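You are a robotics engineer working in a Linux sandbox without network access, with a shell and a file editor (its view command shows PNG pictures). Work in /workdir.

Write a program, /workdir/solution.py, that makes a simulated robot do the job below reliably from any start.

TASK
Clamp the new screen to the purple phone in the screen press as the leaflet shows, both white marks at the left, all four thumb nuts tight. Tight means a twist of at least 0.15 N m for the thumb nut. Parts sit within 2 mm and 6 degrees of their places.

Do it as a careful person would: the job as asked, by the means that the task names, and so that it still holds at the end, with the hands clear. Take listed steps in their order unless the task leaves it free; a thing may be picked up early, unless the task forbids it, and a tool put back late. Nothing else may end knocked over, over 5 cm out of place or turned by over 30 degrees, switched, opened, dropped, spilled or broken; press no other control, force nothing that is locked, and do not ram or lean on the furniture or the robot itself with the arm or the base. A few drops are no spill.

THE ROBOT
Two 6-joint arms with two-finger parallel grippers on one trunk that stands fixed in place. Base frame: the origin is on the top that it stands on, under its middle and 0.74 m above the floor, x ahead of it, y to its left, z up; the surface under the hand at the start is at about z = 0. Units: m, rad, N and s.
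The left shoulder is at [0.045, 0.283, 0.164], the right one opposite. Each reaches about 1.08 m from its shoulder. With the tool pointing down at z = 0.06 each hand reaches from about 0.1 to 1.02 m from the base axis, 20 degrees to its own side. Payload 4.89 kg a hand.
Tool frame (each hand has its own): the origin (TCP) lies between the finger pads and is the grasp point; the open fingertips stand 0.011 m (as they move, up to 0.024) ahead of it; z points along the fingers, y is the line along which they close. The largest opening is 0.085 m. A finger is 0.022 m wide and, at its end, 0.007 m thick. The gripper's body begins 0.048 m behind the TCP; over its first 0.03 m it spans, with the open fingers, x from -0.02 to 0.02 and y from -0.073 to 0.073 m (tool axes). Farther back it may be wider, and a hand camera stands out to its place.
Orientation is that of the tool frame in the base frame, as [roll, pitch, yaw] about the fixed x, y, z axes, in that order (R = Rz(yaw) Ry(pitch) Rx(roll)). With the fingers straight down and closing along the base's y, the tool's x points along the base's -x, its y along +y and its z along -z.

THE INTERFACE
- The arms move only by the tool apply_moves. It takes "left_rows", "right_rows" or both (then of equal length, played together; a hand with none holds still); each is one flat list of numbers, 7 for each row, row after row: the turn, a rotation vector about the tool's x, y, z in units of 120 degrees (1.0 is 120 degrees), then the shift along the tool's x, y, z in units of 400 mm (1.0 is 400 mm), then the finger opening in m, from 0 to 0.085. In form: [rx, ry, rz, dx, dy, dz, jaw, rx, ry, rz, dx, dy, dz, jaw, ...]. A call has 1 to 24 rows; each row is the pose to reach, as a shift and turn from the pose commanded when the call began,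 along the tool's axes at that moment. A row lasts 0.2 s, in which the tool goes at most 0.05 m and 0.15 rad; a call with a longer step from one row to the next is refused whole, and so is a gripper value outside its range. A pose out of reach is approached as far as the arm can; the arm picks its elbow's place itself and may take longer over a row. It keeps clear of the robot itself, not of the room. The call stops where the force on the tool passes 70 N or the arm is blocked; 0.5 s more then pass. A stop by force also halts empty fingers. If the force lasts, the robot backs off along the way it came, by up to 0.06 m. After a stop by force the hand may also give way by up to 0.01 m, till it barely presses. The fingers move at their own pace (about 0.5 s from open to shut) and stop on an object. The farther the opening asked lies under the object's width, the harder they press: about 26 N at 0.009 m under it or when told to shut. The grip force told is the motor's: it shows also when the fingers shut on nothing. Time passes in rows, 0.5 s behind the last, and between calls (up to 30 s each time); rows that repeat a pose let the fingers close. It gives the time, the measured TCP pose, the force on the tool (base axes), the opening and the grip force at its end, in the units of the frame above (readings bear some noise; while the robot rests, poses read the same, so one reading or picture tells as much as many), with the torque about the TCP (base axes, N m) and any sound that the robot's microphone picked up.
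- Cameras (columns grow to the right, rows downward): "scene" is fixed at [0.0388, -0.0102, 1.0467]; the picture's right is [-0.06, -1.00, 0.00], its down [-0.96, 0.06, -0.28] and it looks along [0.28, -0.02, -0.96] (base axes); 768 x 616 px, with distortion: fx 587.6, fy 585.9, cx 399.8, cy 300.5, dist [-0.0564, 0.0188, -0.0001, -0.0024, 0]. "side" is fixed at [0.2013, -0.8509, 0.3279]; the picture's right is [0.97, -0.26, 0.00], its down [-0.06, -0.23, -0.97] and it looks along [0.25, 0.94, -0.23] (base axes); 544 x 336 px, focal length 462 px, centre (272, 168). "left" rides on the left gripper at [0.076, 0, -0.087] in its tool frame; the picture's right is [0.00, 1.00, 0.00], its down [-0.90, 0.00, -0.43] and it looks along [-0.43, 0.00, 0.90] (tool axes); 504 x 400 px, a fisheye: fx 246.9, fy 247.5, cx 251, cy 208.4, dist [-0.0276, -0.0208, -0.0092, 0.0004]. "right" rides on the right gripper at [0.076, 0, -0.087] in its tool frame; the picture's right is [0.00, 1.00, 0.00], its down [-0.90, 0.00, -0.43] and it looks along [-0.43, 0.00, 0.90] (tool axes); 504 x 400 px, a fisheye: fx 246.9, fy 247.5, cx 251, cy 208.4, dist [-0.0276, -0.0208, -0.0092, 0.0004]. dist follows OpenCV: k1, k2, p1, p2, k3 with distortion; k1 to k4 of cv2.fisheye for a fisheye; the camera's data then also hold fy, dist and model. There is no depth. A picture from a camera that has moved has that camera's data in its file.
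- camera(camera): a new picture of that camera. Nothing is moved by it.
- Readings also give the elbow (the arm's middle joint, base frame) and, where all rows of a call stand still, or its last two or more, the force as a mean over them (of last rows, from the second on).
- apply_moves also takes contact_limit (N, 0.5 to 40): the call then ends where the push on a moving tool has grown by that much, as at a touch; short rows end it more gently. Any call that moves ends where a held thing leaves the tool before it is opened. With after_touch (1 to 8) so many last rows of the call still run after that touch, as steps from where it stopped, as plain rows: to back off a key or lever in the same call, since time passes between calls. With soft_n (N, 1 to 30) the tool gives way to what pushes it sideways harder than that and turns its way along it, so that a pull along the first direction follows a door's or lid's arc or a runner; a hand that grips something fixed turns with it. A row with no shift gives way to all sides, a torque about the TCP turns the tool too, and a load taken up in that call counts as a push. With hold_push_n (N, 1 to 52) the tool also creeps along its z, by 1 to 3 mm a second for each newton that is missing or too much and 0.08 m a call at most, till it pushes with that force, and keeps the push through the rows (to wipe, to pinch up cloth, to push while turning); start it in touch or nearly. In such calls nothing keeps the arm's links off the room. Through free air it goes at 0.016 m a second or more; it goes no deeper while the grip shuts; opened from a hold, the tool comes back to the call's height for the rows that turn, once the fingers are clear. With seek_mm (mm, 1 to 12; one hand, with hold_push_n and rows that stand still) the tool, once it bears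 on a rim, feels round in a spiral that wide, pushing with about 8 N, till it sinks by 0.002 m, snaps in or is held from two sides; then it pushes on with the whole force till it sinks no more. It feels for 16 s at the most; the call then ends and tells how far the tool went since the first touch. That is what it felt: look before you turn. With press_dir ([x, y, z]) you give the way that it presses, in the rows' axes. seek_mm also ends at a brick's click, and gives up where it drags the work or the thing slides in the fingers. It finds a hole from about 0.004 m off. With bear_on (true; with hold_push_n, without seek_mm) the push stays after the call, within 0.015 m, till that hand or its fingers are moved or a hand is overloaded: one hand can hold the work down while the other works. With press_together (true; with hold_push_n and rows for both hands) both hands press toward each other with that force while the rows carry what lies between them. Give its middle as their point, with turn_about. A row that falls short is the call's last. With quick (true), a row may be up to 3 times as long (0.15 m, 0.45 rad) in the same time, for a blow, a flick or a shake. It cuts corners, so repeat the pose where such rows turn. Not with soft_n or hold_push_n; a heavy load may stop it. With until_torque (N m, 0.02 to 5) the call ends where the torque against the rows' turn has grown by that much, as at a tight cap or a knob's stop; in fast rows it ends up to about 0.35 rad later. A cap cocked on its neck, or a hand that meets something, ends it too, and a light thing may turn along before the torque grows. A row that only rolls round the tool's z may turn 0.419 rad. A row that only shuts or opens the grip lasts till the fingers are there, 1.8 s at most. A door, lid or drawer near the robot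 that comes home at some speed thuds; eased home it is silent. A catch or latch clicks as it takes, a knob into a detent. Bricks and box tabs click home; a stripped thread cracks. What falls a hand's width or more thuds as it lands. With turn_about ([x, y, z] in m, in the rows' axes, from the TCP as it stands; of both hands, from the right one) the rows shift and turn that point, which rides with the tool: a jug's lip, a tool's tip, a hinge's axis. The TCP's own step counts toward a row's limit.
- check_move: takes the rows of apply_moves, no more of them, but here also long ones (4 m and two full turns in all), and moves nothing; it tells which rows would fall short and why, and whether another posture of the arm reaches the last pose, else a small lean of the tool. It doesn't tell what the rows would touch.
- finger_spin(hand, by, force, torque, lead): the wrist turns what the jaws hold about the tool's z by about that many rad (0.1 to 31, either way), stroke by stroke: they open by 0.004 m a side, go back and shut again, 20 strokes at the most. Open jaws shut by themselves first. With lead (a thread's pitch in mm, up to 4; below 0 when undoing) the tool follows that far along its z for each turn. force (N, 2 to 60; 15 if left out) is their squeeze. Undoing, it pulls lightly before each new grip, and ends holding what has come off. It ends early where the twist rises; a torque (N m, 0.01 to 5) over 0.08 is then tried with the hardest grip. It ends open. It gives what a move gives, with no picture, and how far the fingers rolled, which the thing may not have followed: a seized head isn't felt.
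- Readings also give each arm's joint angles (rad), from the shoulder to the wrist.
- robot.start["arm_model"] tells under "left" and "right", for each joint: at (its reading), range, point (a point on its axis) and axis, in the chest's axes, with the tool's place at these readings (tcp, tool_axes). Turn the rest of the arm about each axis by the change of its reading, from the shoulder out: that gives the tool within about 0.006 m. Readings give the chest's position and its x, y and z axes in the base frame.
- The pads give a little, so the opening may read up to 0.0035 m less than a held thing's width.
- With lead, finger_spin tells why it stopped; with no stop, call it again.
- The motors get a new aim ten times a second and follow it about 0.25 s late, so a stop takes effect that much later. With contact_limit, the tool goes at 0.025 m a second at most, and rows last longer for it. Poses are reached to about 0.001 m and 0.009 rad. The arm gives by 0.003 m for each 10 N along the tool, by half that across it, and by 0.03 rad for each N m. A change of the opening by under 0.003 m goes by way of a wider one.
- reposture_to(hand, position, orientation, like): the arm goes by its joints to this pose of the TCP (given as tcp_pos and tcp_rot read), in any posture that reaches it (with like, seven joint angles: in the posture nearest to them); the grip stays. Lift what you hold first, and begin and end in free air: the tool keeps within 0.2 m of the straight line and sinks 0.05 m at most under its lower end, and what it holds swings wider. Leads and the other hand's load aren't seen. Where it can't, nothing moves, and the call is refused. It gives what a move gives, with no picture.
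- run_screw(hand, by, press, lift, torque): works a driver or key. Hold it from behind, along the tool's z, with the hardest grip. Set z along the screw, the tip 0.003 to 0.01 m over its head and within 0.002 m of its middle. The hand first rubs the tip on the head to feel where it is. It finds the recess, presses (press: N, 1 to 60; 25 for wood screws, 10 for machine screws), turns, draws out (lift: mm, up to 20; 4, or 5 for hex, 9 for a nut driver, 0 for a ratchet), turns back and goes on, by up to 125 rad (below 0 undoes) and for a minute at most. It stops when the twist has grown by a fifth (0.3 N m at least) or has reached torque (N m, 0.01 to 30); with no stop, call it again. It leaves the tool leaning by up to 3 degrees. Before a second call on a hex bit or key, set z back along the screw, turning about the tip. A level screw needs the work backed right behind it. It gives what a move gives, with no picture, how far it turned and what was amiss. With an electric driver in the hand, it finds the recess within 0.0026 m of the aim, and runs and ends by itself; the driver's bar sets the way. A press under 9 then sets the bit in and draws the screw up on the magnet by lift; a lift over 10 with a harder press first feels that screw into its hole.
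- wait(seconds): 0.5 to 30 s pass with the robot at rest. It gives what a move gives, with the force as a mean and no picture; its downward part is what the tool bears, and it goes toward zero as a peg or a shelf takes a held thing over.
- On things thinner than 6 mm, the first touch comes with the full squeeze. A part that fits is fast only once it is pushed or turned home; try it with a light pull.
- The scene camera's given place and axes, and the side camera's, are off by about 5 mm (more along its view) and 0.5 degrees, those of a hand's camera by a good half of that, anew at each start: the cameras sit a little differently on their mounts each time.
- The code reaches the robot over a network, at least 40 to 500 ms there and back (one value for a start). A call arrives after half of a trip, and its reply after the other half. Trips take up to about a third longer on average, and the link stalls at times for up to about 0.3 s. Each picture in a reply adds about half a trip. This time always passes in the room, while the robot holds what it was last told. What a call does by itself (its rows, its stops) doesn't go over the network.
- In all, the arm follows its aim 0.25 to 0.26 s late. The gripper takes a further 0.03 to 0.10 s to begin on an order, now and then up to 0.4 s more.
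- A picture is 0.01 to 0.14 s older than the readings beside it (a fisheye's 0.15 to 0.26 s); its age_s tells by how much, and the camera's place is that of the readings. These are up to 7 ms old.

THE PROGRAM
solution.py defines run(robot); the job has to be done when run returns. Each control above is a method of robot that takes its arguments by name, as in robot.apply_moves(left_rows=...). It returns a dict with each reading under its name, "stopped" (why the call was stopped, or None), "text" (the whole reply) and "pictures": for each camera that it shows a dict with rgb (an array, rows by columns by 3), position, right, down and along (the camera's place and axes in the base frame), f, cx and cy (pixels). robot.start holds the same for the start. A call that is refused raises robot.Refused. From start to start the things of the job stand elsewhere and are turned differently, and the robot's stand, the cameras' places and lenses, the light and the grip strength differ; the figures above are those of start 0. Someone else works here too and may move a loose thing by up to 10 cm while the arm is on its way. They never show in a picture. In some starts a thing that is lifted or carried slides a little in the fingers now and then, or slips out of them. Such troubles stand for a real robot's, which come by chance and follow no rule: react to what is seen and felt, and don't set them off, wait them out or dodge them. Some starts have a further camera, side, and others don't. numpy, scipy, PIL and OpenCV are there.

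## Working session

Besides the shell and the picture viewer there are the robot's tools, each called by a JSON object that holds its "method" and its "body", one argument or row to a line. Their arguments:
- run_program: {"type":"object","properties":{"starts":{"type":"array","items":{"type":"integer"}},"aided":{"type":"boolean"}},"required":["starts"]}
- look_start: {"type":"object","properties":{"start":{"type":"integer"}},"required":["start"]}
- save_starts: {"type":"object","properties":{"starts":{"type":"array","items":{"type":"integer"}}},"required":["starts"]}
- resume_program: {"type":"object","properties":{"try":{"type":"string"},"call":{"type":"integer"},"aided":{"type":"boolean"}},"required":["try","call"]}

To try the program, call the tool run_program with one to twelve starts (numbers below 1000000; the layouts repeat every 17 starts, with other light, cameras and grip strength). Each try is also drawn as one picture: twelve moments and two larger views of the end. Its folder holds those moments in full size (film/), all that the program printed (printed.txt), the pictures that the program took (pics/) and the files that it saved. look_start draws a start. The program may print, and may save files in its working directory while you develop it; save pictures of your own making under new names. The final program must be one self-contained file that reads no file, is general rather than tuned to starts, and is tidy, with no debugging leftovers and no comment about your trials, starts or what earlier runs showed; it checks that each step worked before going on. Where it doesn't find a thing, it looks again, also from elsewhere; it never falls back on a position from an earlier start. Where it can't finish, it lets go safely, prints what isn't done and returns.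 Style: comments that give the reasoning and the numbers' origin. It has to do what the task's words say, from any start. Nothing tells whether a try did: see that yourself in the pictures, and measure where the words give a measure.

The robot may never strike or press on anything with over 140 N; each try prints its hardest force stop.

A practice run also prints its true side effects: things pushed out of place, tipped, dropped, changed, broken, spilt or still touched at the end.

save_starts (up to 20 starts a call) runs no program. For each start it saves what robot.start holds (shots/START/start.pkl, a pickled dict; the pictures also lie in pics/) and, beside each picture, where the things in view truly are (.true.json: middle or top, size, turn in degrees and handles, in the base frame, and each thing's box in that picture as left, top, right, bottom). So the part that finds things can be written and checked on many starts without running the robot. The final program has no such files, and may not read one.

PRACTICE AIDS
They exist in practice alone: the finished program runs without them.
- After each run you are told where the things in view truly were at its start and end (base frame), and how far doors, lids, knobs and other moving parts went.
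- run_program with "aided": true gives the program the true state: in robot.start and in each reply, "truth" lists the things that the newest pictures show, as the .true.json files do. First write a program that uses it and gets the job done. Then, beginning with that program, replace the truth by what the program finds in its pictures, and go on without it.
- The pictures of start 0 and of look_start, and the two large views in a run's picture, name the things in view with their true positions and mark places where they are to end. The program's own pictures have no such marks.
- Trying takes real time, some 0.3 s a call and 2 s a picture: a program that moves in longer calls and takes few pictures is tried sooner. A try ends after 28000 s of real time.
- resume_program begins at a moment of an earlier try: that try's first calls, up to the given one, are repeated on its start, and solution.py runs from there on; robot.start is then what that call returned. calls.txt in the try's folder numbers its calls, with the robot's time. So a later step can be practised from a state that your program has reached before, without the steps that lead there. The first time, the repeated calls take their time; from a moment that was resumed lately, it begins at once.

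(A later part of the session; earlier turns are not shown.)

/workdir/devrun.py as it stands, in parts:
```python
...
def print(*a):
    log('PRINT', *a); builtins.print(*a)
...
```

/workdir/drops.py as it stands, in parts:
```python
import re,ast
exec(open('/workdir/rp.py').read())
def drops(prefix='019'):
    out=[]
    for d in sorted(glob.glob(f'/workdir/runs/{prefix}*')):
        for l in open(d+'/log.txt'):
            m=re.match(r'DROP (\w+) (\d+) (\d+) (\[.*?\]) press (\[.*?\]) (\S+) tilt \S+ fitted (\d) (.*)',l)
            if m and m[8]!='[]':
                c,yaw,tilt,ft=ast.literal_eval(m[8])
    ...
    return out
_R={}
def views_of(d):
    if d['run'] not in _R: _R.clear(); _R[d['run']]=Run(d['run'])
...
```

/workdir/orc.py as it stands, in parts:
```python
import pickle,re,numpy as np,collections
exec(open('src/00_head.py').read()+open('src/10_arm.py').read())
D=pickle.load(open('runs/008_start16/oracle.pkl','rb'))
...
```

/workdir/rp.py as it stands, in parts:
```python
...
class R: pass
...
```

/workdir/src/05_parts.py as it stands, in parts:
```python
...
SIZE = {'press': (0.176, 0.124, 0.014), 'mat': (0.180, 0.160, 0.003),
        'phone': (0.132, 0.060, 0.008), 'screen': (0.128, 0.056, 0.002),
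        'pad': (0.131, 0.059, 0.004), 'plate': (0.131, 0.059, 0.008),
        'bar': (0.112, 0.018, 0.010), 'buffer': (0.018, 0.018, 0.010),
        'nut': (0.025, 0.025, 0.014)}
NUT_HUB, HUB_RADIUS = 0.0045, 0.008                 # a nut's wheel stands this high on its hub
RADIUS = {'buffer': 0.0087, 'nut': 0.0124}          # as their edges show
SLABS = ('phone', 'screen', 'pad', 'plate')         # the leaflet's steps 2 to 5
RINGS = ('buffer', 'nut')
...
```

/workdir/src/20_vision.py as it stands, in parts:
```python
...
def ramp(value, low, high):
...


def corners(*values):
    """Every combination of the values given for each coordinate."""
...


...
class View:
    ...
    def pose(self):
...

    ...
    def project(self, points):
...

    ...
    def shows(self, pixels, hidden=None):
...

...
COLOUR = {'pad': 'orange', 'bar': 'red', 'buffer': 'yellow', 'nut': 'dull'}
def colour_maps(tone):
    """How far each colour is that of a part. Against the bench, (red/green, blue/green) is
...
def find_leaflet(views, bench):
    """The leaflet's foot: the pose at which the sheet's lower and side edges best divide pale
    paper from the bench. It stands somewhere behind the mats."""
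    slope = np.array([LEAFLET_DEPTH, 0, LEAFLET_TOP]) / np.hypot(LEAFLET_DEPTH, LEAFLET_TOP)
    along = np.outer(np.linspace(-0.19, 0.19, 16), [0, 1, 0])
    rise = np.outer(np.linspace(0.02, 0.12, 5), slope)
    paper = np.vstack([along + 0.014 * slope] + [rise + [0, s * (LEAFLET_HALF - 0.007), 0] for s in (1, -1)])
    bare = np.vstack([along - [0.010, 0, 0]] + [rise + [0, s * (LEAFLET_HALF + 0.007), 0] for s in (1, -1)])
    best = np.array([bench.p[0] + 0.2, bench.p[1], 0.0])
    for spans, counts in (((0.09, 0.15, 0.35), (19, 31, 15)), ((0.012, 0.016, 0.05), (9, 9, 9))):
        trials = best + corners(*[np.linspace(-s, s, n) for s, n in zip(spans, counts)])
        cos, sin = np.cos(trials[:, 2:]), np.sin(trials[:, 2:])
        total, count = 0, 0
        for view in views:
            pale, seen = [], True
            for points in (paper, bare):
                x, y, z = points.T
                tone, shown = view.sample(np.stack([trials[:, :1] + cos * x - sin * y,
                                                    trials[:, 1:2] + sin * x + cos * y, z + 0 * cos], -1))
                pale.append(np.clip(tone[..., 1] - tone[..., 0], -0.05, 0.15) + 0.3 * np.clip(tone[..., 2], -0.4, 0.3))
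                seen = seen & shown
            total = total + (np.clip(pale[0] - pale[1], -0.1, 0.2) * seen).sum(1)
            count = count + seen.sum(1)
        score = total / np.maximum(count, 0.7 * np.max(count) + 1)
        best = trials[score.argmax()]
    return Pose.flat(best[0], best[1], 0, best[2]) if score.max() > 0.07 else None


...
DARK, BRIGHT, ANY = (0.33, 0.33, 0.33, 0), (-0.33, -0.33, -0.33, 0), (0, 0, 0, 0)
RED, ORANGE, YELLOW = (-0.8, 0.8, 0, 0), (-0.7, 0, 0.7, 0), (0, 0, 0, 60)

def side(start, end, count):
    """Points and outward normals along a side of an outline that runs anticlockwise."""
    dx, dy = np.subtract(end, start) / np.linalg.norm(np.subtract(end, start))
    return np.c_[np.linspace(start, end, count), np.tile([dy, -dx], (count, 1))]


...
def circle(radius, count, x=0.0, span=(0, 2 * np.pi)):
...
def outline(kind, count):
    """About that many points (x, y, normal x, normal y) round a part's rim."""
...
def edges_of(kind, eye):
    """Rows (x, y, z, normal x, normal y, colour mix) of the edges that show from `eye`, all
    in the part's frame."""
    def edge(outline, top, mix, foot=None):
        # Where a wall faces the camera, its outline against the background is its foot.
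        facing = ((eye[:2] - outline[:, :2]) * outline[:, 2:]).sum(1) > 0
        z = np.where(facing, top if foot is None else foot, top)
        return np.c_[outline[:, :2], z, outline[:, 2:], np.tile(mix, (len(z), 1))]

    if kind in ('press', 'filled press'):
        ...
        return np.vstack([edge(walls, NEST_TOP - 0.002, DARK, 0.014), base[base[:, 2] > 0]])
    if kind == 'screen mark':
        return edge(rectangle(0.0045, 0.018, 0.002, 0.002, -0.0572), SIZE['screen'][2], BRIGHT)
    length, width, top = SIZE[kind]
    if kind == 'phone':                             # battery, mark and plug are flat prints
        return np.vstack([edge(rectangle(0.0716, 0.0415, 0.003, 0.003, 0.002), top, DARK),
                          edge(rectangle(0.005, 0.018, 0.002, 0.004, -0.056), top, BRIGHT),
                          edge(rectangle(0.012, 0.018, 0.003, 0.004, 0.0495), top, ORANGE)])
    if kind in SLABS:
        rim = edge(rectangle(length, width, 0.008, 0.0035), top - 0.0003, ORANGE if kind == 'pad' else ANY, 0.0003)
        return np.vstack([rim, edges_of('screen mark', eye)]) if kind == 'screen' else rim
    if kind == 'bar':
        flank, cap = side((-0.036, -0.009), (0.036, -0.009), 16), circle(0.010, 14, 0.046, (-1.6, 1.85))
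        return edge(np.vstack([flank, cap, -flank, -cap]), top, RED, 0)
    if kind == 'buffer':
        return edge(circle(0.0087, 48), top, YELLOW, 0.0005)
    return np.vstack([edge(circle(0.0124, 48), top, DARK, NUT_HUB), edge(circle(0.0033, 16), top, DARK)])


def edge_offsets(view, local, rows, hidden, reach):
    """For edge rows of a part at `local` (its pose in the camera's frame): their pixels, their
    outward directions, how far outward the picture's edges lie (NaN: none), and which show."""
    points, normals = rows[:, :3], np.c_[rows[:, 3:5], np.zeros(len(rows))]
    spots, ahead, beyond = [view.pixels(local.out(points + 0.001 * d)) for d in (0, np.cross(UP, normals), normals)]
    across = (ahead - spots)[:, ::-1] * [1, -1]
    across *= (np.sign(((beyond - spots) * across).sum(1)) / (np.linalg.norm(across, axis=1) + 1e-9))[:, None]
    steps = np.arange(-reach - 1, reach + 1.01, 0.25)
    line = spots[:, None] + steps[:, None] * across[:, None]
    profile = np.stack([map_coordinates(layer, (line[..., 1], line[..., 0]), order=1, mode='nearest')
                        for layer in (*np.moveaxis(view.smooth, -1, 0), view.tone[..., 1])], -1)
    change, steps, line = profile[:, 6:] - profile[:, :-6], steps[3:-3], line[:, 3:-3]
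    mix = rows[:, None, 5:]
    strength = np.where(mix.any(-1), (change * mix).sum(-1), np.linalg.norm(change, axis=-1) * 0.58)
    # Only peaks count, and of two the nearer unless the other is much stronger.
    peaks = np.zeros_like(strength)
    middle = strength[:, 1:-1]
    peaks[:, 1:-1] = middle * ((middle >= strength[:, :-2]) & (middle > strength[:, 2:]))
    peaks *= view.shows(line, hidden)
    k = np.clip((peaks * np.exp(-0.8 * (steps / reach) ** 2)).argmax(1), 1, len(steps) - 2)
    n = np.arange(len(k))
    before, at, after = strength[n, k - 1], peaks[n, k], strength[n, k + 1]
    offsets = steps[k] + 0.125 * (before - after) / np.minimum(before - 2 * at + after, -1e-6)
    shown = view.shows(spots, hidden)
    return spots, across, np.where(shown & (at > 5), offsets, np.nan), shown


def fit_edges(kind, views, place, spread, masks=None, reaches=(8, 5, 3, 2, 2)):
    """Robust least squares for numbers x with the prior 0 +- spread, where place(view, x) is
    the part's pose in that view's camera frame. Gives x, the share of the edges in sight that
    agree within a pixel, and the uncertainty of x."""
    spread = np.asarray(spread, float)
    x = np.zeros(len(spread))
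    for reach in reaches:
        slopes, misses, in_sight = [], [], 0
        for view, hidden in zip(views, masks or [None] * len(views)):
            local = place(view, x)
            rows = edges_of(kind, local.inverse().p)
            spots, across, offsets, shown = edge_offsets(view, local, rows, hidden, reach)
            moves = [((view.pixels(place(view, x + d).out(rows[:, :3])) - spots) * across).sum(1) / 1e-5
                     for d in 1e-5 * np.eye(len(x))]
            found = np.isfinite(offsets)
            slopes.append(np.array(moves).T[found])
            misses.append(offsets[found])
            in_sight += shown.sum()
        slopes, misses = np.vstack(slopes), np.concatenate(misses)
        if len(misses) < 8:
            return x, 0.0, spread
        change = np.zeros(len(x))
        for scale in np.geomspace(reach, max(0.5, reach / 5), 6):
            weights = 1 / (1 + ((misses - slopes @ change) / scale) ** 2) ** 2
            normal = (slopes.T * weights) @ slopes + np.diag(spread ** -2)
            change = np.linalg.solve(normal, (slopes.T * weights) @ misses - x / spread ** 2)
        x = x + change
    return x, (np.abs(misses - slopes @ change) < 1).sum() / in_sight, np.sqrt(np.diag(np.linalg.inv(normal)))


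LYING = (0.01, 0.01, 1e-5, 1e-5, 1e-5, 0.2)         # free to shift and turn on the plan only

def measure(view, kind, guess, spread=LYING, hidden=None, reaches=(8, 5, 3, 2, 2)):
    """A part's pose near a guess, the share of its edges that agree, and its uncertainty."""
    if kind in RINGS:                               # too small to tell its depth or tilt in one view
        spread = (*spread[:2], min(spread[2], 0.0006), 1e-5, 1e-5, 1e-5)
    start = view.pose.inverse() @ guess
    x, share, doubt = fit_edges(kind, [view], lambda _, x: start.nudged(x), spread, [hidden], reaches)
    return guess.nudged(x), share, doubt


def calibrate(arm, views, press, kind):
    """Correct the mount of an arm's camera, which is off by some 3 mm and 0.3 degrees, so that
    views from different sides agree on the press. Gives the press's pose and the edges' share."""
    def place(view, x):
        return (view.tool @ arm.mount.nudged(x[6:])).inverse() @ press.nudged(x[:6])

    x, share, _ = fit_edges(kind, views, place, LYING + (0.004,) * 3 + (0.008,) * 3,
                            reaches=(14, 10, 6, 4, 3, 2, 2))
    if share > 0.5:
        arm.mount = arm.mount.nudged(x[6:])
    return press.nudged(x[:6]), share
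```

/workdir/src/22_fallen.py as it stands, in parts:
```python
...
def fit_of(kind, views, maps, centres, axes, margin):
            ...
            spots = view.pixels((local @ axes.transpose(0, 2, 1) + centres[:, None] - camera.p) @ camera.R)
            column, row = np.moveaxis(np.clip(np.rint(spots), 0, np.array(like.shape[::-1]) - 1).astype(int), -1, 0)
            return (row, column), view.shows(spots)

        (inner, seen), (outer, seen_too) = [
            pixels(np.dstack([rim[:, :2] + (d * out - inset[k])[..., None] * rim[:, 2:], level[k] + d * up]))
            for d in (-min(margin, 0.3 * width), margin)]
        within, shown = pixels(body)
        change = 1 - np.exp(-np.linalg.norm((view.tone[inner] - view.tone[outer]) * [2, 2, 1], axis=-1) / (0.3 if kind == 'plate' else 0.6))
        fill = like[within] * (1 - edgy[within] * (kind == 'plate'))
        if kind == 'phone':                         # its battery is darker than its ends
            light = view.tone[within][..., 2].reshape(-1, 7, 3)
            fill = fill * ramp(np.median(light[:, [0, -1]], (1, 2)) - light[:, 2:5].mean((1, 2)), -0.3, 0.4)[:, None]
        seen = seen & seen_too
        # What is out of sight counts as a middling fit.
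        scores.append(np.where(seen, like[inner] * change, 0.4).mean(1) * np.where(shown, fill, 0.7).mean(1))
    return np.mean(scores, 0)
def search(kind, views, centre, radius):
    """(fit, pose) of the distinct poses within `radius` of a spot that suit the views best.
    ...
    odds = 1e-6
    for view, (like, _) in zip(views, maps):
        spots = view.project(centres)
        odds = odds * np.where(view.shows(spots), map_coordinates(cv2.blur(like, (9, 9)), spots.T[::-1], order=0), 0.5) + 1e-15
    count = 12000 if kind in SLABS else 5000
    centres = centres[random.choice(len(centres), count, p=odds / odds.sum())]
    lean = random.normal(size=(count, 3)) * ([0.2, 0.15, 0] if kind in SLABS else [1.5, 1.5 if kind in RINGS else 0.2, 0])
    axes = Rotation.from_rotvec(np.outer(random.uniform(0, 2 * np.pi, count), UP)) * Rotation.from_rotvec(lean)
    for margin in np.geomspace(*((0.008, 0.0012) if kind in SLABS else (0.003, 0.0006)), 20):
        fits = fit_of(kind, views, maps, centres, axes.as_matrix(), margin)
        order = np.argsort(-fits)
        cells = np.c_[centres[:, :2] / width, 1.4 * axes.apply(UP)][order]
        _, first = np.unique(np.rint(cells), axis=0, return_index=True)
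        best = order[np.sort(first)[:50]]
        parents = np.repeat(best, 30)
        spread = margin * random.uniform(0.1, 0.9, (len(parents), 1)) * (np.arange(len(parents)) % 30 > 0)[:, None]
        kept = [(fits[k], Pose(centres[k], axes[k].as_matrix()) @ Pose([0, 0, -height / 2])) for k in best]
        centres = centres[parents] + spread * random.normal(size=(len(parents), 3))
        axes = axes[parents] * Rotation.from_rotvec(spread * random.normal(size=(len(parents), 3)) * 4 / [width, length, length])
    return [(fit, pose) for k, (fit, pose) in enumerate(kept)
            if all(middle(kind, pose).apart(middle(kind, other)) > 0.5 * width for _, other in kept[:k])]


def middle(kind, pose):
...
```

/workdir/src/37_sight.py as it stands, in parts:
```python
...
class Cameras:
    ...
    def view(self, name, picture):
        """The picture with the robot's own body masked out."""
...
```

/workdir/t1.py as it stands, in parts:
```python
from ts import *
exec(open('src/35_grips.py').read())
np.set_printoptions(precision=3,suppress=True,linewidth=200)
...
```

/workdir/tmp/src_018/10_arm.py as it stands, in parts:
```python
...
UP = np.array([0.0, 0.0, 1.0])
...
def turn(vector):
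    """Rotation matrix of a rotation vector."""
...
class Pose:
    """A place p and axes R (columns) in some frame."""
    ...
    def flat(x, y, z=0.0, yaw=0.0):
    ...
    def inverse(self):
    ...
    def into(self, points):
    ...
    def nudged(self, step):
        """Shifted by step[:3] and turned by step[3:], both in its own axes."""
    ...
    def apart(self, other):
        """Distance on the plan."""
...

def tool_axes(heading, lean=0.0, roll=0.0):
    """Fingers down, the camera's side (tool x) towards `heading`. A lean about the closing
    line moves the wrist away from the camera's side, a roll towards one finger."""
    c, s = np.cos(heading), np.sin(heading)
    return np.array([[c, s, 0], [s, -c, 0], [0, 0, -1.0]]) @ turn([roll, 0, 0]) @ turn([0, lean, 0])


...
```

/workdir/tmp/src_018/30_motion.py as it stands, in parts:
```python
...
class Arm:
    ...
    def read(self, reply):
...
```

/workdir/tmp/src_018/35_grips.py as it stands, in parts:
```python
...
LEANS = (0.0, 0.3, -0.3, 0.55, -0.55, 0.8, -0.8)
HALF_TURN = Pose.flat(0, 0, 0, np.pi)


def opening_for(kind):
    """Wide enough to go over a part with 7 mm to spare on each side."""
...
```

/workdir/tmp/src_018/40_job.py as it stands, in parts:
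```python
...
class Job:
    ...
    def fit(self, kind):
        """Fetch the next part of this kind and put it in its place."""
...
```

```bash
cd /workdir && export OMP_NUM_THREADS=1 && python3 - <<'E'
def sub(f,a,b):
    s=open(f).read(); assert s.count(a)==1,(f,a); open(f,'w').write(s.replace(a,b))
f='src/22_fallen.py'
sub(f,"for margin in np.geomspace(*((0.008, 0.0012) if kind in SLABS else (0.003, 0.0006)), 20):","for margin in np.geomspace(0.008 if kind in SLABS else 0.004, 0.0012, 16):")
sub(f,"""        cells = np.c_[centres[:, :2] / width, 1.4 * axes.apply(UP)][order]
        _, first = np.unique(np.rint(cells), axis=0, return_index=True)
        best = order[np.sort(first)[:50]]
""","""        _, first = np.unique(np.floor(centres[order, :2] / (0.4 * width)), axis=0, return_index=True)
        best = order[np.sort(first)[:40]]
""")
sub(f,"* 4 / [width, length, length])","* 3 / [width, length, length])")
sub(f,"/ (0.3 if kind == 'plate' else 0.6))","/ 0.3)")
s=open(f).read()
s+='''

def guesses(kind, rough, ground):
    """(pose, spread, bonus) of the ways in which a part found at a rough pose may lie. Outlines
    tell a small part's tilt poorly, so the ways in which it can rest unpropped count more."""
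    height, centre = SIZE[kind][2], middle(kind, rough).p
    half, loose = Pose([0, 0, -height / 2]), (0.004, 0.004, 0.004, 0.15, 0.15, 0.1)
    if kind in SLABS:
        for way in (rough, rough @ HALF_TURN)[:1 + (kind in MARKED)]:
            yield way, loose, 0
    elif kind == 'bar':
        along = rough.R[:, 0]
        across = np.cross(UP, along) / np.hypot(*along[:2])
        for roll in (0, np.pi / 4, np.pi / 2, -np.pi / 4):
            axes = np.array([along, across, np.cross(along, across)]).T @ turn([roll, 0, 0])
            yield Pose(centre, axes) @ half, (0.004, 0.004, 0.004, 0.1, 0.05, 0.05), 0.05 * (abs(roll) != np.pi / 4)
    else:
        yield rough, (0.003, 0.003, 0.003, 0.3, 0.3, 1e-5), 0
        for tilt in (0, np.pi)[:1 + (kind == 'nut')]:
            yield Pose([*centre[:2], ground + height / 2], turn([tilt, 0, 0])) @ half, (0.003, 0.003, 0.0002) + (1e-5,) * 3, 0.1
        for yaw in np.arange(8 if kind == 'nut' else 4) * np.pi / 4:
            axes = turn(UP * yaw) @ turn([0, np.pi / 2, 0])
            yield Pose([*centre[:2], ground + RADIUS[kind]], axes) @ half, (0.0002, 0.003, 0.003, 0.3, 1e-5, 1e-5), 0.1


def pin_down(kind, views, rough, ground):
    """(share, pose) of the way of lying whose edges suit all the views best."""
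    fits = []
    for guess, spread, bonus in guesses(kind, rough, ground):
        starts = {view: view.pose.inverse() @ guess for view in views}
        x, share, _ = fit_edges(kind, views, lambda view, x: starts[view].nudged(x), spread, reaches=(6, 4, 3, 2))
        fits.append((share + bonus, share, guess.nudged(x)))
    pin_down.fits = fits
    return max(fits, key=lambda fit: fit[0])[1:]
'''
open(f,'w').write(s)
f='src/20_vision.py'
sub(f,"""        # Where a wall faces the camera, its outline against the background is its foot.
        facing = ((eye[:2] - outline[:, :2]) * outline[:, 2:]).sum(1) > 0
        z = np.where(facing, top if foot is None else foot, top)
        return np.c_[outline[:, :2], z, outline[:, 2:], np.tile(mix, (len(z), 1))]
""","""        # Where a wall faces the camera, its outline against the background is its far end.
        facing = ((eye[:2] - rim[:, :2]) * rim[:, 2:]).sum(1) > 0
        z = np.where(facing == (eye[2] > top), top if foot is None else foot, top)
        return np.c_[rim[:, :2], z, rim[:, 2:], np.tile(mix, (len(z), 1))]
""")
sub(f,"def edge(outline, top, mix, foot=None):","def edge(rim, top, mix, foot=None):")
s=open(f).read(); a=s.index("    if kind in SLABS:\n        rim = edge("); b=s.index("def edge_offsets")
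s=s[:a]+'''    if kind in SLABS:
        rim = edge(outline(kind, 83), top - 0.0003, ORANGE if kind == 'pad' else ANY, 0.0003)
        return np.vstack([rim, edges_of('screen mark', eye)]) if kind == 'screen' else rim
    if kind == 'bar':
        return edge(outline(kind, 60), top, RED, 0)
    if kind == 'buffer':
        return edge(outline(kind, 48), top, YELLOW, 0.0005)
    hub = circle(HUB_RADIUS, 32)
    hub = hub[(hub[:, 2:] @ eye[:2] > max(eye[2], 0))]      # where the wheel doesn't hide it
    hole = [edge(circle(0.0033, 16), top * (eye[2] > 0), DARK)] * int(abs(eye[2]) > 0.4 * np.hypot(*eye[:2]))
    return np.vstack([edge(outline(kind, 48), top, DARK, NUT_HUB), edge(hub, 0, ANY), *hole])


'''+s[b:]
open(f,'w').write(s)
sub('src/05_parts.py',"RINGS = ","MARKED = ('phone', 'screen')\nRINGS = ")
sub('src/35_grips.py',"HALF_TURN = Pose.flat(0, 0, 0, np.pi)\n","")
sub('src/10_arm.py',"def tool_axes(","HALF_TURN = Pose.flat(0, 0, 0, np.pi)\n\n\ndef tool_axes(")
E
cat > t6.py <<'E'
exec(open('drops.py').read())
D=drops(); sel=sys.argv[1].split(',')
for i,d in enumerate(D):
    kind=d['kind']
    if kind not in sel and str(i) not in sel: continue
    if np.hypot(*(d['c']-d['spot'])[:2])>0.16 or i in (63,68,72,73): continue
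    V=views_of(d); t=time.time(); F=search(kind,V,d['spot'],0.16)
    e=[np.linalg.norm(middle(kind,p).p-d['c']) for f,p in F]; k=int(np.argmin(e)); p=F[k][1]
    g=d['c'][2]-(SIZE[kind][2]/2 if d['tilt'] in (0,180) else SIZE[kind][1]/2); g=min((0,0.003,0.012,0.014),key=lambda h:abs(h-g))
    sh,p=pin_down(kind,V,p,g); t=time.time()-t
    tl=np.degrees(np.arccos(np.clip(p.R[2,2],-1,1))); sym=lambda a: a if kind=='nut' else min(a,180-a)
    S=[f[1] for f in pin_down.fits]; S=S[:3]+[max(S[3:])] if kind=='nut' else S[:2]+[max(S[2:])] if kind=='buffer' else S
    print(i,kind[:3],'T',sym(d['tilt']),'%.0f'%sym(tl),'BAD'*int(abs(sym(tl)-sym(d['tilt']))>12),'r',k,'%.2f'%F[k][0],np.round((middle(kind,p).p-d['c'])*1000,1),np.round(np.array(S)*100).astype(int),'%.0fs'%t,flush=True)
E
(timeout 550 python3 t6.py bar,buffer,pad,plate,screen > tmp/o1 & timeout 550 python3 t6.py nut > tmp/o2; wait); paste tmp/o1 tmp/o2 | tr -s ' '
```

```text
0 pla T 16 17 r 0 0.74 [ 0.7 -2.8 -1.7] [79] 4s	1 nut T 0 0 r 0 0.78 [ 0.3 0.3 -0.1] [48 84 38 36] 2s
2 buf T 0 0 r 0 0.93 [ 0.5 -0.3 0. ] [97 98 60] 2s	3 nut T 0 0 r 0 0.86 [ 0. 0.1 -0.1] [100 99 53 33] 2s
4 bar T 0 11 r 0 0.86 [1.1 0.4 2. ] [76 62 58 75] 3s	5 nut T 0 0 r 1 0.81 [ 0.1 -0.2 -0. ] [64 96 45 44] 2s
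6 buf T 0 0 r 2 0.93 [0.5 0.7 0. ] [94 85 47] 2s	7 nut T 13 17 r 2 0.70 [ 0.5 -0.6 0.2] [69 31 23 28] 2s
8 bar T 0 5 r 0 0.92 [ 0.1 -0.3 -0.7] [83 66 61 69] 3s	9 nut T 128 0 BAD r 1 0.73 [-0.1 -2.3 -7. ] [46 47 28 40] 2s
10 buf T 28 30 r 0 0.99 [1.3 0.7 0.1] [85 72 51] 2s	12 nut T 45 46 r 0 0.95 [-0.6 -0.9 0.4] [96 59 25 35] 2s
11 pla T 8 10 r 0 0.68 [ 0.7 -1.3 2.1] [83] 4s	15 nut T 0 0 r 1 0.86 [ 0.1 -0.6 -0.1] [ 61 100 49 33] 2s
13 buf T 0 0 r 0 0.98 [ 1. -0.1 0.1] [100 97 55] 2s	18 nut T 0 0 r 1 0.84 [-0.6 -0.4 -0.1] [61 94 45 33] 2s
14 bar T 0 4 r 0 0.95 [-0.1 0.6 -0.8] [97 89 88 80] 3s	22 nut T 0 0 r 1 0.90 [-0.1 -0.8 -0.1] [ 65 100 47 33] 2s
17 bar T 0 1 r 0 0.94 [ 0.1 -0.3 -0.8] [86 78 77 84] 3s	24 nut T 0 0 r 0 0.88 [-0.1 0.1 -0.1] [62 96 45 42] 2s
19 buf T 49 47 r 0 0.97 [ 0.4 -0.8 -2. ] [94 68 59] 2s	26 nut T 180 180 r 0 0.90 [-0.1 -0.2 0.1] [87 54 83 41] 3s
20 bar T 90 87 r 0 0.94 [-0.7 0.8 -1.4] [34 47 72 39] 3s	28 nut T 90 90 r 2 0.85 [ 0. -0.7 -0.6] [59 36 24 70] 2s
21 scr T 10 10 r 0 0.72 [ 0.6 -0.3 0.3] [88 71] 4s	30 nut T 180 180 r 2 0.84 [-0. -0.2 -0.1] [71 50 84 38] 3s
23 buf T 0 0 r 0 0.97 [ 0.8 0.1 -0. ] [92 86 60] 2s	32 nut T 30 0 BAD r 1 0.82 [ 0.4 0.5 -3. ] [48 53 32 36] 3s
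25 bar T 90 89 r 0 0.88 [ 0.2 0.4 -0.5] [31 41 79 59] 3s	38 nut T 0 0 r 2 0.71 [ 0.5 0.1 -0. ] [63 83 38 39] 3s
27 buf T 0 0 r 0 0.96 [1.4 0.3 0. ] [83 85 60] 2s	40 nut T 180 180 r 0 0.87 [ 0.1 -0.7 -0. ] [63 52 82 37] 2s
29 bar T 0 42 BAD r 0 0.93 [1.3 1.3 1.4] [74 90 66 78] 3s	42 nut T 180 180 r 3 0.77 [ 0.9 -0.3 0. ] [88 59 87 42] 2s
31 buf T 41 27 BAD r 0 0.97 [-0.1 -1.4 0.5] [86 51 58] 2s	44 nut T 180 180 r 2 0.82 [-0.1 0.1 -0. ] [75 54 84 46] 3s
33 pad T 8 8 r 0 0.86 [-0.6 0.2 0.7] [100] 4s	45 nut T 0 0 r 0 0.85 [-0.1 -0.4 -0.1] [64 97 43 30] 2s
34 pla T 0 2 r 0 0.81 [ 0.2 -1.6 -0.3] [73] 4s	47 nut T 180 180 r 8 0.67 [ 0.9 -0.2 -0. ] [68 54 74 33] 3s
35 scr T 5 5 r 0 0.73 [-0.6 0.6 -0.6] [95 76] 4s	48 nut T 0 0 r 3 0.75 [-0.2 0.3 -0.1] [54 91 48 32] 2s
37 buf T 0 0 r 0 0.88 [-0.6 0.4 -0. ] [56 73 48] 2s	52 nut T 0 0 r 0 0.91 [ 0.9 -0.5 -0.1] [99 98 46 49] 3s
39 bar T 8 9 r 0 0.93 [-0.2 0.3 -0.8] [91 76 73 83] 3s	54 nut T 180 180 r 0 0.92 [ 0.3 -0.7 -0. ] [92 54 94 42] 2s
41 buf T 90 90 r 0 0.95 [1.5 0. 0.7] [82 55 82] 3s	56 nut T 180 180 r 0 0.91 [0.5 0.3 0. ] [86 57 90 40] 3s
43 bar T 0 4 r 0 0.94 [-1.2 0.3 1.3] [77 71 42 73] 3s	58 nut T 180 180 r 0 0.88 [ 0.4 -0.5 0.1] [59 54 83 42] 2s
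46 bar T 90 89 r 0 0.86 [-0.2 0.6 -0.6] [33 62 75 45] 3s	60 nut T 90 90 r 3 0.84 [-0.4 -0.4 -0.6] [75 31 30 72] 3s
49 pla T 6 14 r 0 0.79 [-0.3 -0.4 2.3] [87] 4s	62 nut T 180 180 r 0 0.93 [ 0.4 -1. 0. ] [82 52 95 45] 2s
50 pad T 7 6 r 0 0.85 [ 0.3 -0.1 1.3] [97] 5s	66 nut T 0 0 r 0 0.90 [ 0.9 -0.4 -0.1] [ 66 100 47 40] 2s
51 buf T 0 0 r 1 0.93 [-0.2 0.2 0. ] [92 93 60] 2s	70 nut T 0 0 r 1 0.80 [-0.8 -0.1 -0. ] [100 100 47 44] 3s
53 bar T 9 9 r 0 0.82 [-0.1 -0.1 0.2] [78 55 69 63] 3s	
55 buf T 90 90 r 1 0.65 [-0. -0.3 0.7] [62 28 62] 2s	
57 bar T 0 4 r 0 0.92 [-0.5 -0.1 -0.3] [83 77 72 70] 3s	
59 buf T 90 90 r 0 0.75 [-0.4 -0.4 0.7] [61 38 67] 2s	
61 bar T 90 87 r 0 0.89 [-0. -1.4 0.6] [28 33 80 39] 3s	
64 pla T 0 1 r 0 0.80 [-1. -0.7 -0.3] [83] 4s	
65 pla T 5 4 r 0 0.66 [-0.1 -1.1 -0. ] [78] 4s	
67 buf T 0 0 r 1 0.85 [-0.2 -0. 0.1] [99 91 56] 2s	
69 bar T 0 5 r 0 0.90 [-1.1 0.4 3.7] [75 68 62 70] 3s	
71 buf T 0 0 r 0 0.95 [ 0.6 -0.5 0. ] [92 82 53] 2s	
74 buf T 0 0 r 0 0.95 [ 0.4 0.9 -0. ] [90 89 49] 2s	
75 bar T 23 25 r 0 0.80 [-0.1 -0.1 -0.8] [80 58 65 67] 3s	
```

```bash
cd /workdir && export OMP_NUM_THREADS=1 && cat > src/22_fallen.py <<'E'


# --------------------------------------------------------------------------------------
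# Finding a part that has fallen, and may lie on anything and any way up
# --------------------------------------------------------------------------------------
def likeness(view, kind):
    """Per pixel, how far it may belong to such a part. Bare metal mirrors the room, so it is
    known only by having no strong colour; a screen is black but for its glare."""
    maps = colour_maps(view.tone)
    if kind in COLOUR:
        return maps[COLOUR[kind]]
    plain = 1 - np.max([maps[name] for name in ('red', 'orange', 'yellow', 'blue')], 0)
    if kind == 'screen':
        return plain * np.maximum(ramp(-view.tone[..., 2], 0.6, 1.0), 0.4 * maps['grey'])
    return plain * (1 - maps['dark'] * (kind == 'plate'))


def silhouette_fit(kind, view, like, smooth, centres, axes, margin):
    """For trial poses (middles and axes), how well the part's colour fills its silhouette and
    changes across that, judged `margin` to either side. 1 is a perfect fit."""
    length, width, height = SIZE[kind]
    camera, rim = view.pose, outline(kind, 16 if kind in RINGS else 28)

    def pixels(local):
        spots = view.pixels(camera.into(local @ axes.transpose(0, 2, 1) + centres[:, None]))
        whole = np.clip(np.rint(spots), 0, np.array(like.shape[::-1]) - 1).astype(int)
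        return (whole[..., 1], whole[..., 0]), view.shows(spots)

    # The silhouette runs through that corner of the rim's cross-section which lies farthest
    # in the direction (out, up) that is square to the line of sight.
    section = [(0, NUT_HUB), (0, height), (width / 2 - HUB_RADIUS, 0)] if kind == 'nut' else [(0, 0), (0, height)]
    inset, level = np.subtract(section, (0, height / 2)).T
    eye = np.einsum('nij,ni->nj', axes, camera.p - centres)
    up = ((rim[:, :2] * rim[:, 2:]).sum(1) - eye[:, :2] @ rim[:, 2:].T) * np.sign(eye[:, 2:])
    out, up = [part / np.hypot(eye[:, 2:], up) for part in (np.abs(eye[:, 2:]), up)]
    k = (up[..., None] * level - out[..., None] * inset).argmax(-1)
    (inner, seen), (outer, seen_too) = [
        pixels(np.dstack([rim[:, :2] + (d * out - inset[k])[..., None] * rim[:, 2:], level[k] + d * up]))
        for d in (-margin, margin)]
    change = 1 - np.exp(-np.linalg.norm((view.tone[inner] - view.tone[outer]) * [2, 2, 1], axis=-1) / 0.3)
    body, shown = pixels(corners(np.linspace(-0.35, 0.35, 3 if kind in RINGS else 7) * length,
                                 np.array([-0.25, 0, 0.25]) * width, [0]))
    fill = like[body] * (smooth[body] if kind == 'plate' else 1)
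    if kind == 'phone':                             # its battery is darker than its ends
        light = view.tone[body][..., 2].reshape(-1, 7, 3)
        fill *= ramp(np.median(light[:, [0, -1]], (1, 2)) - light[:, 2:5].mean((1, 2)), -0.3, 0.4)[:, None]
    # What is out of sight counts as a middling fit.
    return np.where(seen & seen_too, like[inner] * change, 0.4).mean(1) * np.where(shown, fill, 0.7).mean(1)


def search(kind, views, centre, radius):
    """(fit, pose) of the distinct rough poses within `radius` of a spot that suit the views, best
    first. Random trials are bred: the best of each neighbourhood gets ever nearer offspring."""
    random = np.random.default_rng(0)
    length, width, height = SIZE[kind]
    likes = [likeness(view, kind) for view in views]
    smooth = [1 - ramp(cv2.morphologyEx(view.tone[..., 2], cv2.MORPH_GRADIENT, np.ones((7, 7))), 0.1, 0.3)
              for view in views]
    # The first trials lie where all views show the part's colour.
    centres = random.uniform([-radius, -radius, 0.002], [radius, radius, 0.055], (150000, 3)) + centre * [1, 1, 0]
    odds = 1e-9 + np.prod([np.where(view.shows(spots), map_coordinates(cv2.blur(like, (9, 9)), spots.T[::-1], order=0), 0.3)
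                           for view, like in zip(views, likes) for spots in [view.project(centres)]], 0)
    count = 12000 if kind in SLABS else 5000
    centres = centres[random.choice(len(centres), count, p=odds / odds.sum())]
    tilts = (0.2, 0.15, 0) if kind in SLABS else (1.5, 0.2, 0) if kind == 'bar' else (1.5, 1.5, 0)
    axes = (Rotation.from_rotvec(np.outer(random.uniform(0, 2 * np.pi, count), UP))
            * Rotation.from_rotvec(random.normal(0, tilts, (count, 3))))
    for margin in np.geomspace(0.008 if kind in SLABS else 0.004, 0.0012, 16):
        fits = np.mean([silhouette_fit(kind, *maps, centres, axes.as_matrix(), margin)
                        for maps in zip(views, likes, smooth)], 0)
        order = np.argsort(-fits)
        _, first = np.unique(np.floor(centres[order, :2] / (0.4 * width)), axis=0, return_index=True)
        best = order[np.sort(first)[:40]]
        found = [(fits[k], Pose(centres[k], axes[k].as_matrix())) for k in best]
        parents = np.repeat(best, 30)
        steps = margin * random.uniform(0.1, 0.9, (len(parents), 1)) * random.normal(size=(len(parents), 6))
        steps[::30] = 0
        centres = centres[parents] + steps[:, :3]
        axes = axes[parents] * Rotation.from_rotvec(3 * steps[:, 3:] / [width, length, length])
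    return [(fit, pose @ Pose([0, 0, -height / 2])) for k, (fit, pose) in enumerate(found)
            if all(pose.apart(other) > 0.5 * width for _, other in found[:k])]


def guesses(kind, rough, ground):
    """(pose, spread, steady) for the ways in which a part found at a rough pose may lie:
    propped on something, or steady on the ground on a face or on its edge."""
    _, width, height = SIZE[kind]
    centre, half = middle(kind, rough).p, Pose([0, 0, -height / 2])
    lying, standing = [Pose.flat(*centre[:2], ground + size / 2, rough.yaw) for size in (height, width)]
    if kind in RINGS:
        yield rough, (0.003, 0.003, 0.003, 0.3, 0.3, 1e-5), False
        for roll in (0, np.pi)[:1 + (kind == 'nut')]:
            yield lying @ rolled(roll) @ half, (0.003, 0.003, 0.0002, 1e-5, 1e-5, 1e-5), True
        for yaw in np.arange(8 if kind == 'nut' else 4) * np.pi / 4:
            yield standing @ Pose.flat(0, 0, 0, yaw) @ rolled(np.pi / 2) @ half, (0.003, 0.0002, 0.003, 1e-5, 0.3, 1e-5), True
        return
    yield lying @ half, (0.004, 0.004, 0.0003, 1e-5, 1e-5, 0.05), True
    if kind in SLABS:
        yield rough, (0.004, 0.004, 0.004, 0.15, 0.1, 0.05), False
        return
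    yield standing @ rolled(np.pi / 2) @ half, (0.004, 0.0005, 0.004, 1e-5, 0.05, 1e-5), True
    pitched = Pose.flat(*centre, rough.yaw) @ Pose([0, 0, 0], turn([0, -np.arcsin(rough.R[2, 0]), 0]))
    for roll in np.arange(-1, 3) * np.pi / 4:
        yield pitched @ rolled(roll) @ half, (0.004, 0.004, 0.004, 0.1, 0.05, 0.05), False


def pin_down(kind, views, rough, ground):
    """(pose, share, steady) of the guess whose edges suit all the views best. A steady one has
    fewer numbers to fit, for which it is allowed a tenth of the share."""
    model = 'plate' if kind == 'phone' else kind    # the rim alone, whichever face is up
    fits = [(*measure(views, model, guess, spread, reaches=(6, 4, 3, 2)), steady)
            for guess, spread, steady in guesses(kind, rough, ground)]
    pin_down.fits = fits
    pose, share, steady = max(fits, key=lambda fit: fit[1] + 0.1 * fit[2])
    return pose, share, steady and share > 0.55


def marked_way(kind, views, pose):
    """A phone's or screen's pose with its white mark at -x, and the share of its print's edges
    that agree. Glare can pass for the mark by its brightness, but not by its four edges."""
    ways = [pose, pose @ HALF_TURN]
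    if kind == 'phone':
        return max((measure(views, kind, way, (0.003, 0.003, 0.0003, 1e-5, 1e-5, 0.03)) for way in ways), key=lambda fit: fit[1])
    shares = [measure(views, 'screen mark', way, (0.001, 0.001) + (1e-5,) * 4, reaches=(4, 3, 2))[1] for way in ways]
    return ways[np.argmax(shares)], max(shares)
E
python3 - <<'E'
def sub(f,a,b,n=1):
    s=open(f).read(); assert s.count(a)==n,(f,a,s.count(a)); open(f,'w').write(s.replace(a,b))
f='src/20_vision.py'
s=open(f).read(); a=s.index("def measure("); b=s.index("def calibrate(")
s=s[:a]+'''def measure(views, kind, guess, spread=LYING, hidden=None, reaches=(8, 5, 3, 2, 2)):
    """A part's pose near a guess, and the share of its edges that agree."""
    starts = {view: view.pose.inverse() @ guess for view in views}
    x, share = fit_edges(kind, views, lambda view, x: starts[view].nudged(x), spread, hidden, reaches)
    return guess.nudged(x), share


'''+s[b:]
open(f,'w').write(s)
sub(f,"def fit_edges(kind, views, place, spread, masks=None, reaches=(8, 5, 3, 2, 2)):","def fit_edges(kind, views, place, spread, hidden, reaches):")
sub(f,"""Gives x, the share of the edges in sight that
    agree within a pixel, and the uncertainty of x.\"\"\"""","""Gives x, and the share of the edges in sight
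    that agree within a pixel.\"\"\"""")
sub(f,"for view, hidden in zip(views, masks or [None] * len(views)):","for view in views:")
sub(f,"return x, 0.0, spread","return x, 0.0")
sub(f,".sum() / in_sight, np.sqrt(np.diag(np.linalg.inv(normal)))",".sum() / in_sight")
sub(f,"""    x, share, _ = fit_edges(kind, views, place, LYING + (0.004,) * 3 + (0.008,) * 3,
                            reaches=(14, 10, 6, 4, 3, 2, 2))""","""    x, share = fit_edges(kind, views, place, LYING + (0.004,) * 3 + (0.008,) * 3, None, (14, 10, 6, 4, 3, 2, 2))""")
sub(f,"""        rim = edge(outline(kind, 83), top - 0.0003, ORANGE if kind == 'pad' else ANY, 0.0003)
        return np.vstack([rim, edges_of('screen mark', eye)]) if kind == 'screen' else rim""","""        return edge(outline(kind, 83), top - 0.0003, ORANGE if kind == 'pad' else ANY, FOOT if kind == 'plate' else 0.0003)""")
sub(f,"def side(","FOOT = 0.0003\ndef side(")
sub('src/10_arm.py',"""HALF_TURN = Pose.flat(0, 0, 0, np.pi)
""","""HALF_TURN = Pose.flat(0, 0, 0, np.pi)


def rolled(angle):
    return Pose([0, 0, 0], turn([angle, 0, 0]))


def middle(kind, pose):
    return pose @ Pose([0, 0, SIZE[kind][2] / 2])
""")
E
grep -n "middle" src/*.py | grep -v "22_fallen\|#\|\"\"\"" | cut -c1-150
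cat > t6.py <<'E'
exec(open('drops.py').read())
D=drops(); sel=sys.argv[1].split(',')
for i,d in enumerate(D):
    kind=d['kind']
    if kind not in sel and str(i) not in sel: continue
    if np.hypot(*(d['c']-d['spot'])[:2])>0.16 or i in (63,68,72,73): continue
    V=views_of(d); t=time.time(); F=search(kind,V,d['spot'],0.16)
    e=[np.linalg.norm(middle(kind,p).p-d['c']) for f,p in F]; k=int(np.argmin(e)); p0=F[k][1]
    g=d['c'][2]-(SIZE[kind][2]/2 if d['tilt'] in (0,180) else SIZE[kind][1]/2); g=min((0,0.003,0.012,0.014),key=lambda h:abs(h-g))
    for FOOT in (0.0003,None)[:1+(kind=='plate')]:
        p,sh,st=pin_down(kind,V,p0,g)
        tl=np.degrees(np.arccos(np.clip(p.R[2,2],-1,1))); sym=lambda a: a if kind=='nut' else min(a,180-a)
        S=[f[1] for f in pin_down.fits]; S=S[:3]+[max(S[3:])] if kind=='nut' else S[:2]+[max(S[2:])] if kind in('buffer','bar') else S
        print(i,kind[:3],'T',sym(d['tilt']),'%.0f'%sym(tl),'S'*int(st),'BAD'*int(abs(sym(tl)-sym(d['tilt']))>12),'r',k,'%.2f'%F[k][0],np.round((middle(kind,p).p-d['c'])*1000,1),np.round(np.array(S)*100).astype(int),'%.2f'%marked_way(kind,V,p)[1] if kind in MARKED else '',flush=True)
E
(timeout 550 python3 t6.py bar > tmp/o1 & timeout 550 python3 t6.py pad,plate,screen > tmp/o2; wait); paste tmp/o1 tmp/o2 | tr -s ' '
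```

```text
src/10_arm.py:69:def middle(kind, pose):
src/20_vision.py:248:    middle = view.patch(pose, (-0.028, 0.028), (-0.015, 0.015), 0.004)
src/20_vision.py:250:    if min(len(middle), len(flanks)) < 20:
src/20_vision.py:252:    middle, flanks = np.median(middle[:, 2]), np.median(flanks[:, 2])
src/20_vision.py:253:    if flanks > -0.6 and flanks - middle > 0.5 and max(marks) < 0.6:
src/20_vision.py:255:    if max(marks) > 0.4 or min(middle, flanks) < -0.9:
src/20_vision.py:397:    middle = strength[:, 1:-1]
src/20_vision.py:398:    peaks[:, 1:-1] = middle * ((middle >= strength[:, :-2]) & (middle > strength[:, 2:]))
src/25_bench.py:15:        self.middle = Pose(self.corners.mean(0), frame.R)
src/25_bench.py:24:        over = np.abs(self.middle.into(points)) - self.half
src/25_bench.py:79:                 and box.distance(np.r_[point[:2], box.middle.p[2]]) < 0]
src/25_bench.py:84:        middle = self.frame.p if centre is None else centre
src/25_bench.py:86:                for (low, high), origin, at in zip(WORKTOP, self.frame.p, middle)]
src/37_sight.py:55:        middle = np.average([pose.p for _, _, pose in group], 0, [weight for _, weight, _ in group])
src/37_sight.py:58:                self.shifts[name] = middle - pose.p
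src/37_sight.py:59:                views[name].given = views[name].given.moved(middle - pose.p)
src/37_sight.py:60:        return Bench(Pose(middle), find_leaflet(views.values(), Pose(middle)))
4 bar T 0 11 r 0 0.87 [1.1 0.4 2. ] [61 44 76] 	0 pla T 16 17 r 0 0.74 [ 0.8 -2.8 -1.6] [40 75] 
8 bar T 0 0 S r 0 0.93 [-0.2 -0.2 -0.3] [74 42 83] 	0 pla T 16 16 r 0 0.74 [ 0.6 -0.3 -0.5] [42 99] 
14 bar T 0 0 S r 0 0.95 [-0.1 0.3 -0.2] [96 37 97] 	11 pla T 8 10 r 0 0.69 [ 0.7 -1.3 2.2] [40 83] 
17 bar T 0 0 S r 0 0.95 [ 0. -0.3 -0.3] [87 34 86] 	11 pla T 8 8 r 0 0.69 [ 0.4 -1.2 0.1] [46 94] 
20 bar T 90 90 S r 0 0.94 [-0.5 0.4 -1.1] [26 74 72] 	21 scr T 10 10 r 0 0.64 [ 0.6 -0.3 0.2] [35 91] 0.86
25 bar T 90 89 r 0 0.92 [ 0.2 0.4 -0.4] [24 49 79] 	33 pad T 8 8 r 0 0.86 [-0.6 0.2 0.7] [ 34 100] 
29 bar T 0 42 BAD r 0 0.92 [1.3 1.3 1.4] [67 33 90] 	34 pla T 0 0 S r 0 0.82 [-0. -1.6 -0.2] [69 72] 
39 bar T 8 9 r 0 0.93 [-0.2 0.3 -0.9] [58 32 91] 	34 pla T 0 0 S r 0 0.82 [ 0. -0.5 -0. ] [100 98] 
43 bar T 0 0 S r 0 0.92 [-0.5 -0.1 -0.2] [77 31 77] 	35 scr T 5 5 r 0 0.73 [-0.6 0.6 -0.7] [55 97] 0.86
46 bar T 90 89 r 0 0.89 [-0.2 0.6 -0.6] [20 35 76] 	49 pla T 6 14 r 0 0.80 [-0.3 -0.4 2.3] [29 87] 
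53 bar T 9 9 r 0 0.87 [-0.2 -0.1 0.3] [27 26 78] 	49 pla T 6 7 r 0 0.80 [-0.8 0.1 -0.6] [ 29 100] 
57 bar T 0 0 S r 0 0.92 [-0.4 -0. -0.1] [82 39 83] 	50 pad T 7 6 r 0 0.86 [ 0.3 -0.1 1.4] [17 97] 
61 bar T 90 87 r 0 0.91 [-0. -1.3 0.6] [21 48 80] 	64 pla T 0 0 S r 0 0.81 [-0.9 -0.6 -0.2] [81 83] 
69 bar T 0 0 S r 0 0.91 [-0.8 0.3 0.1] [68 22 75] 	64 pla T 0 0 S r 0 0.81 [-0.8 -0.4 -0.1] [ 98 100] 
75 bar T 23 25 r 0 0.81 [-0.1 -0.1 -0.8] [35 18 80] 	65 pla T 5 4 r 0 0.66 [-0.1 -1.1 -0. ] [23 78] 
	65 pla T 5 5 r 0 0.66 [-0.4 -0.9 -0. ] [21 96] 
```

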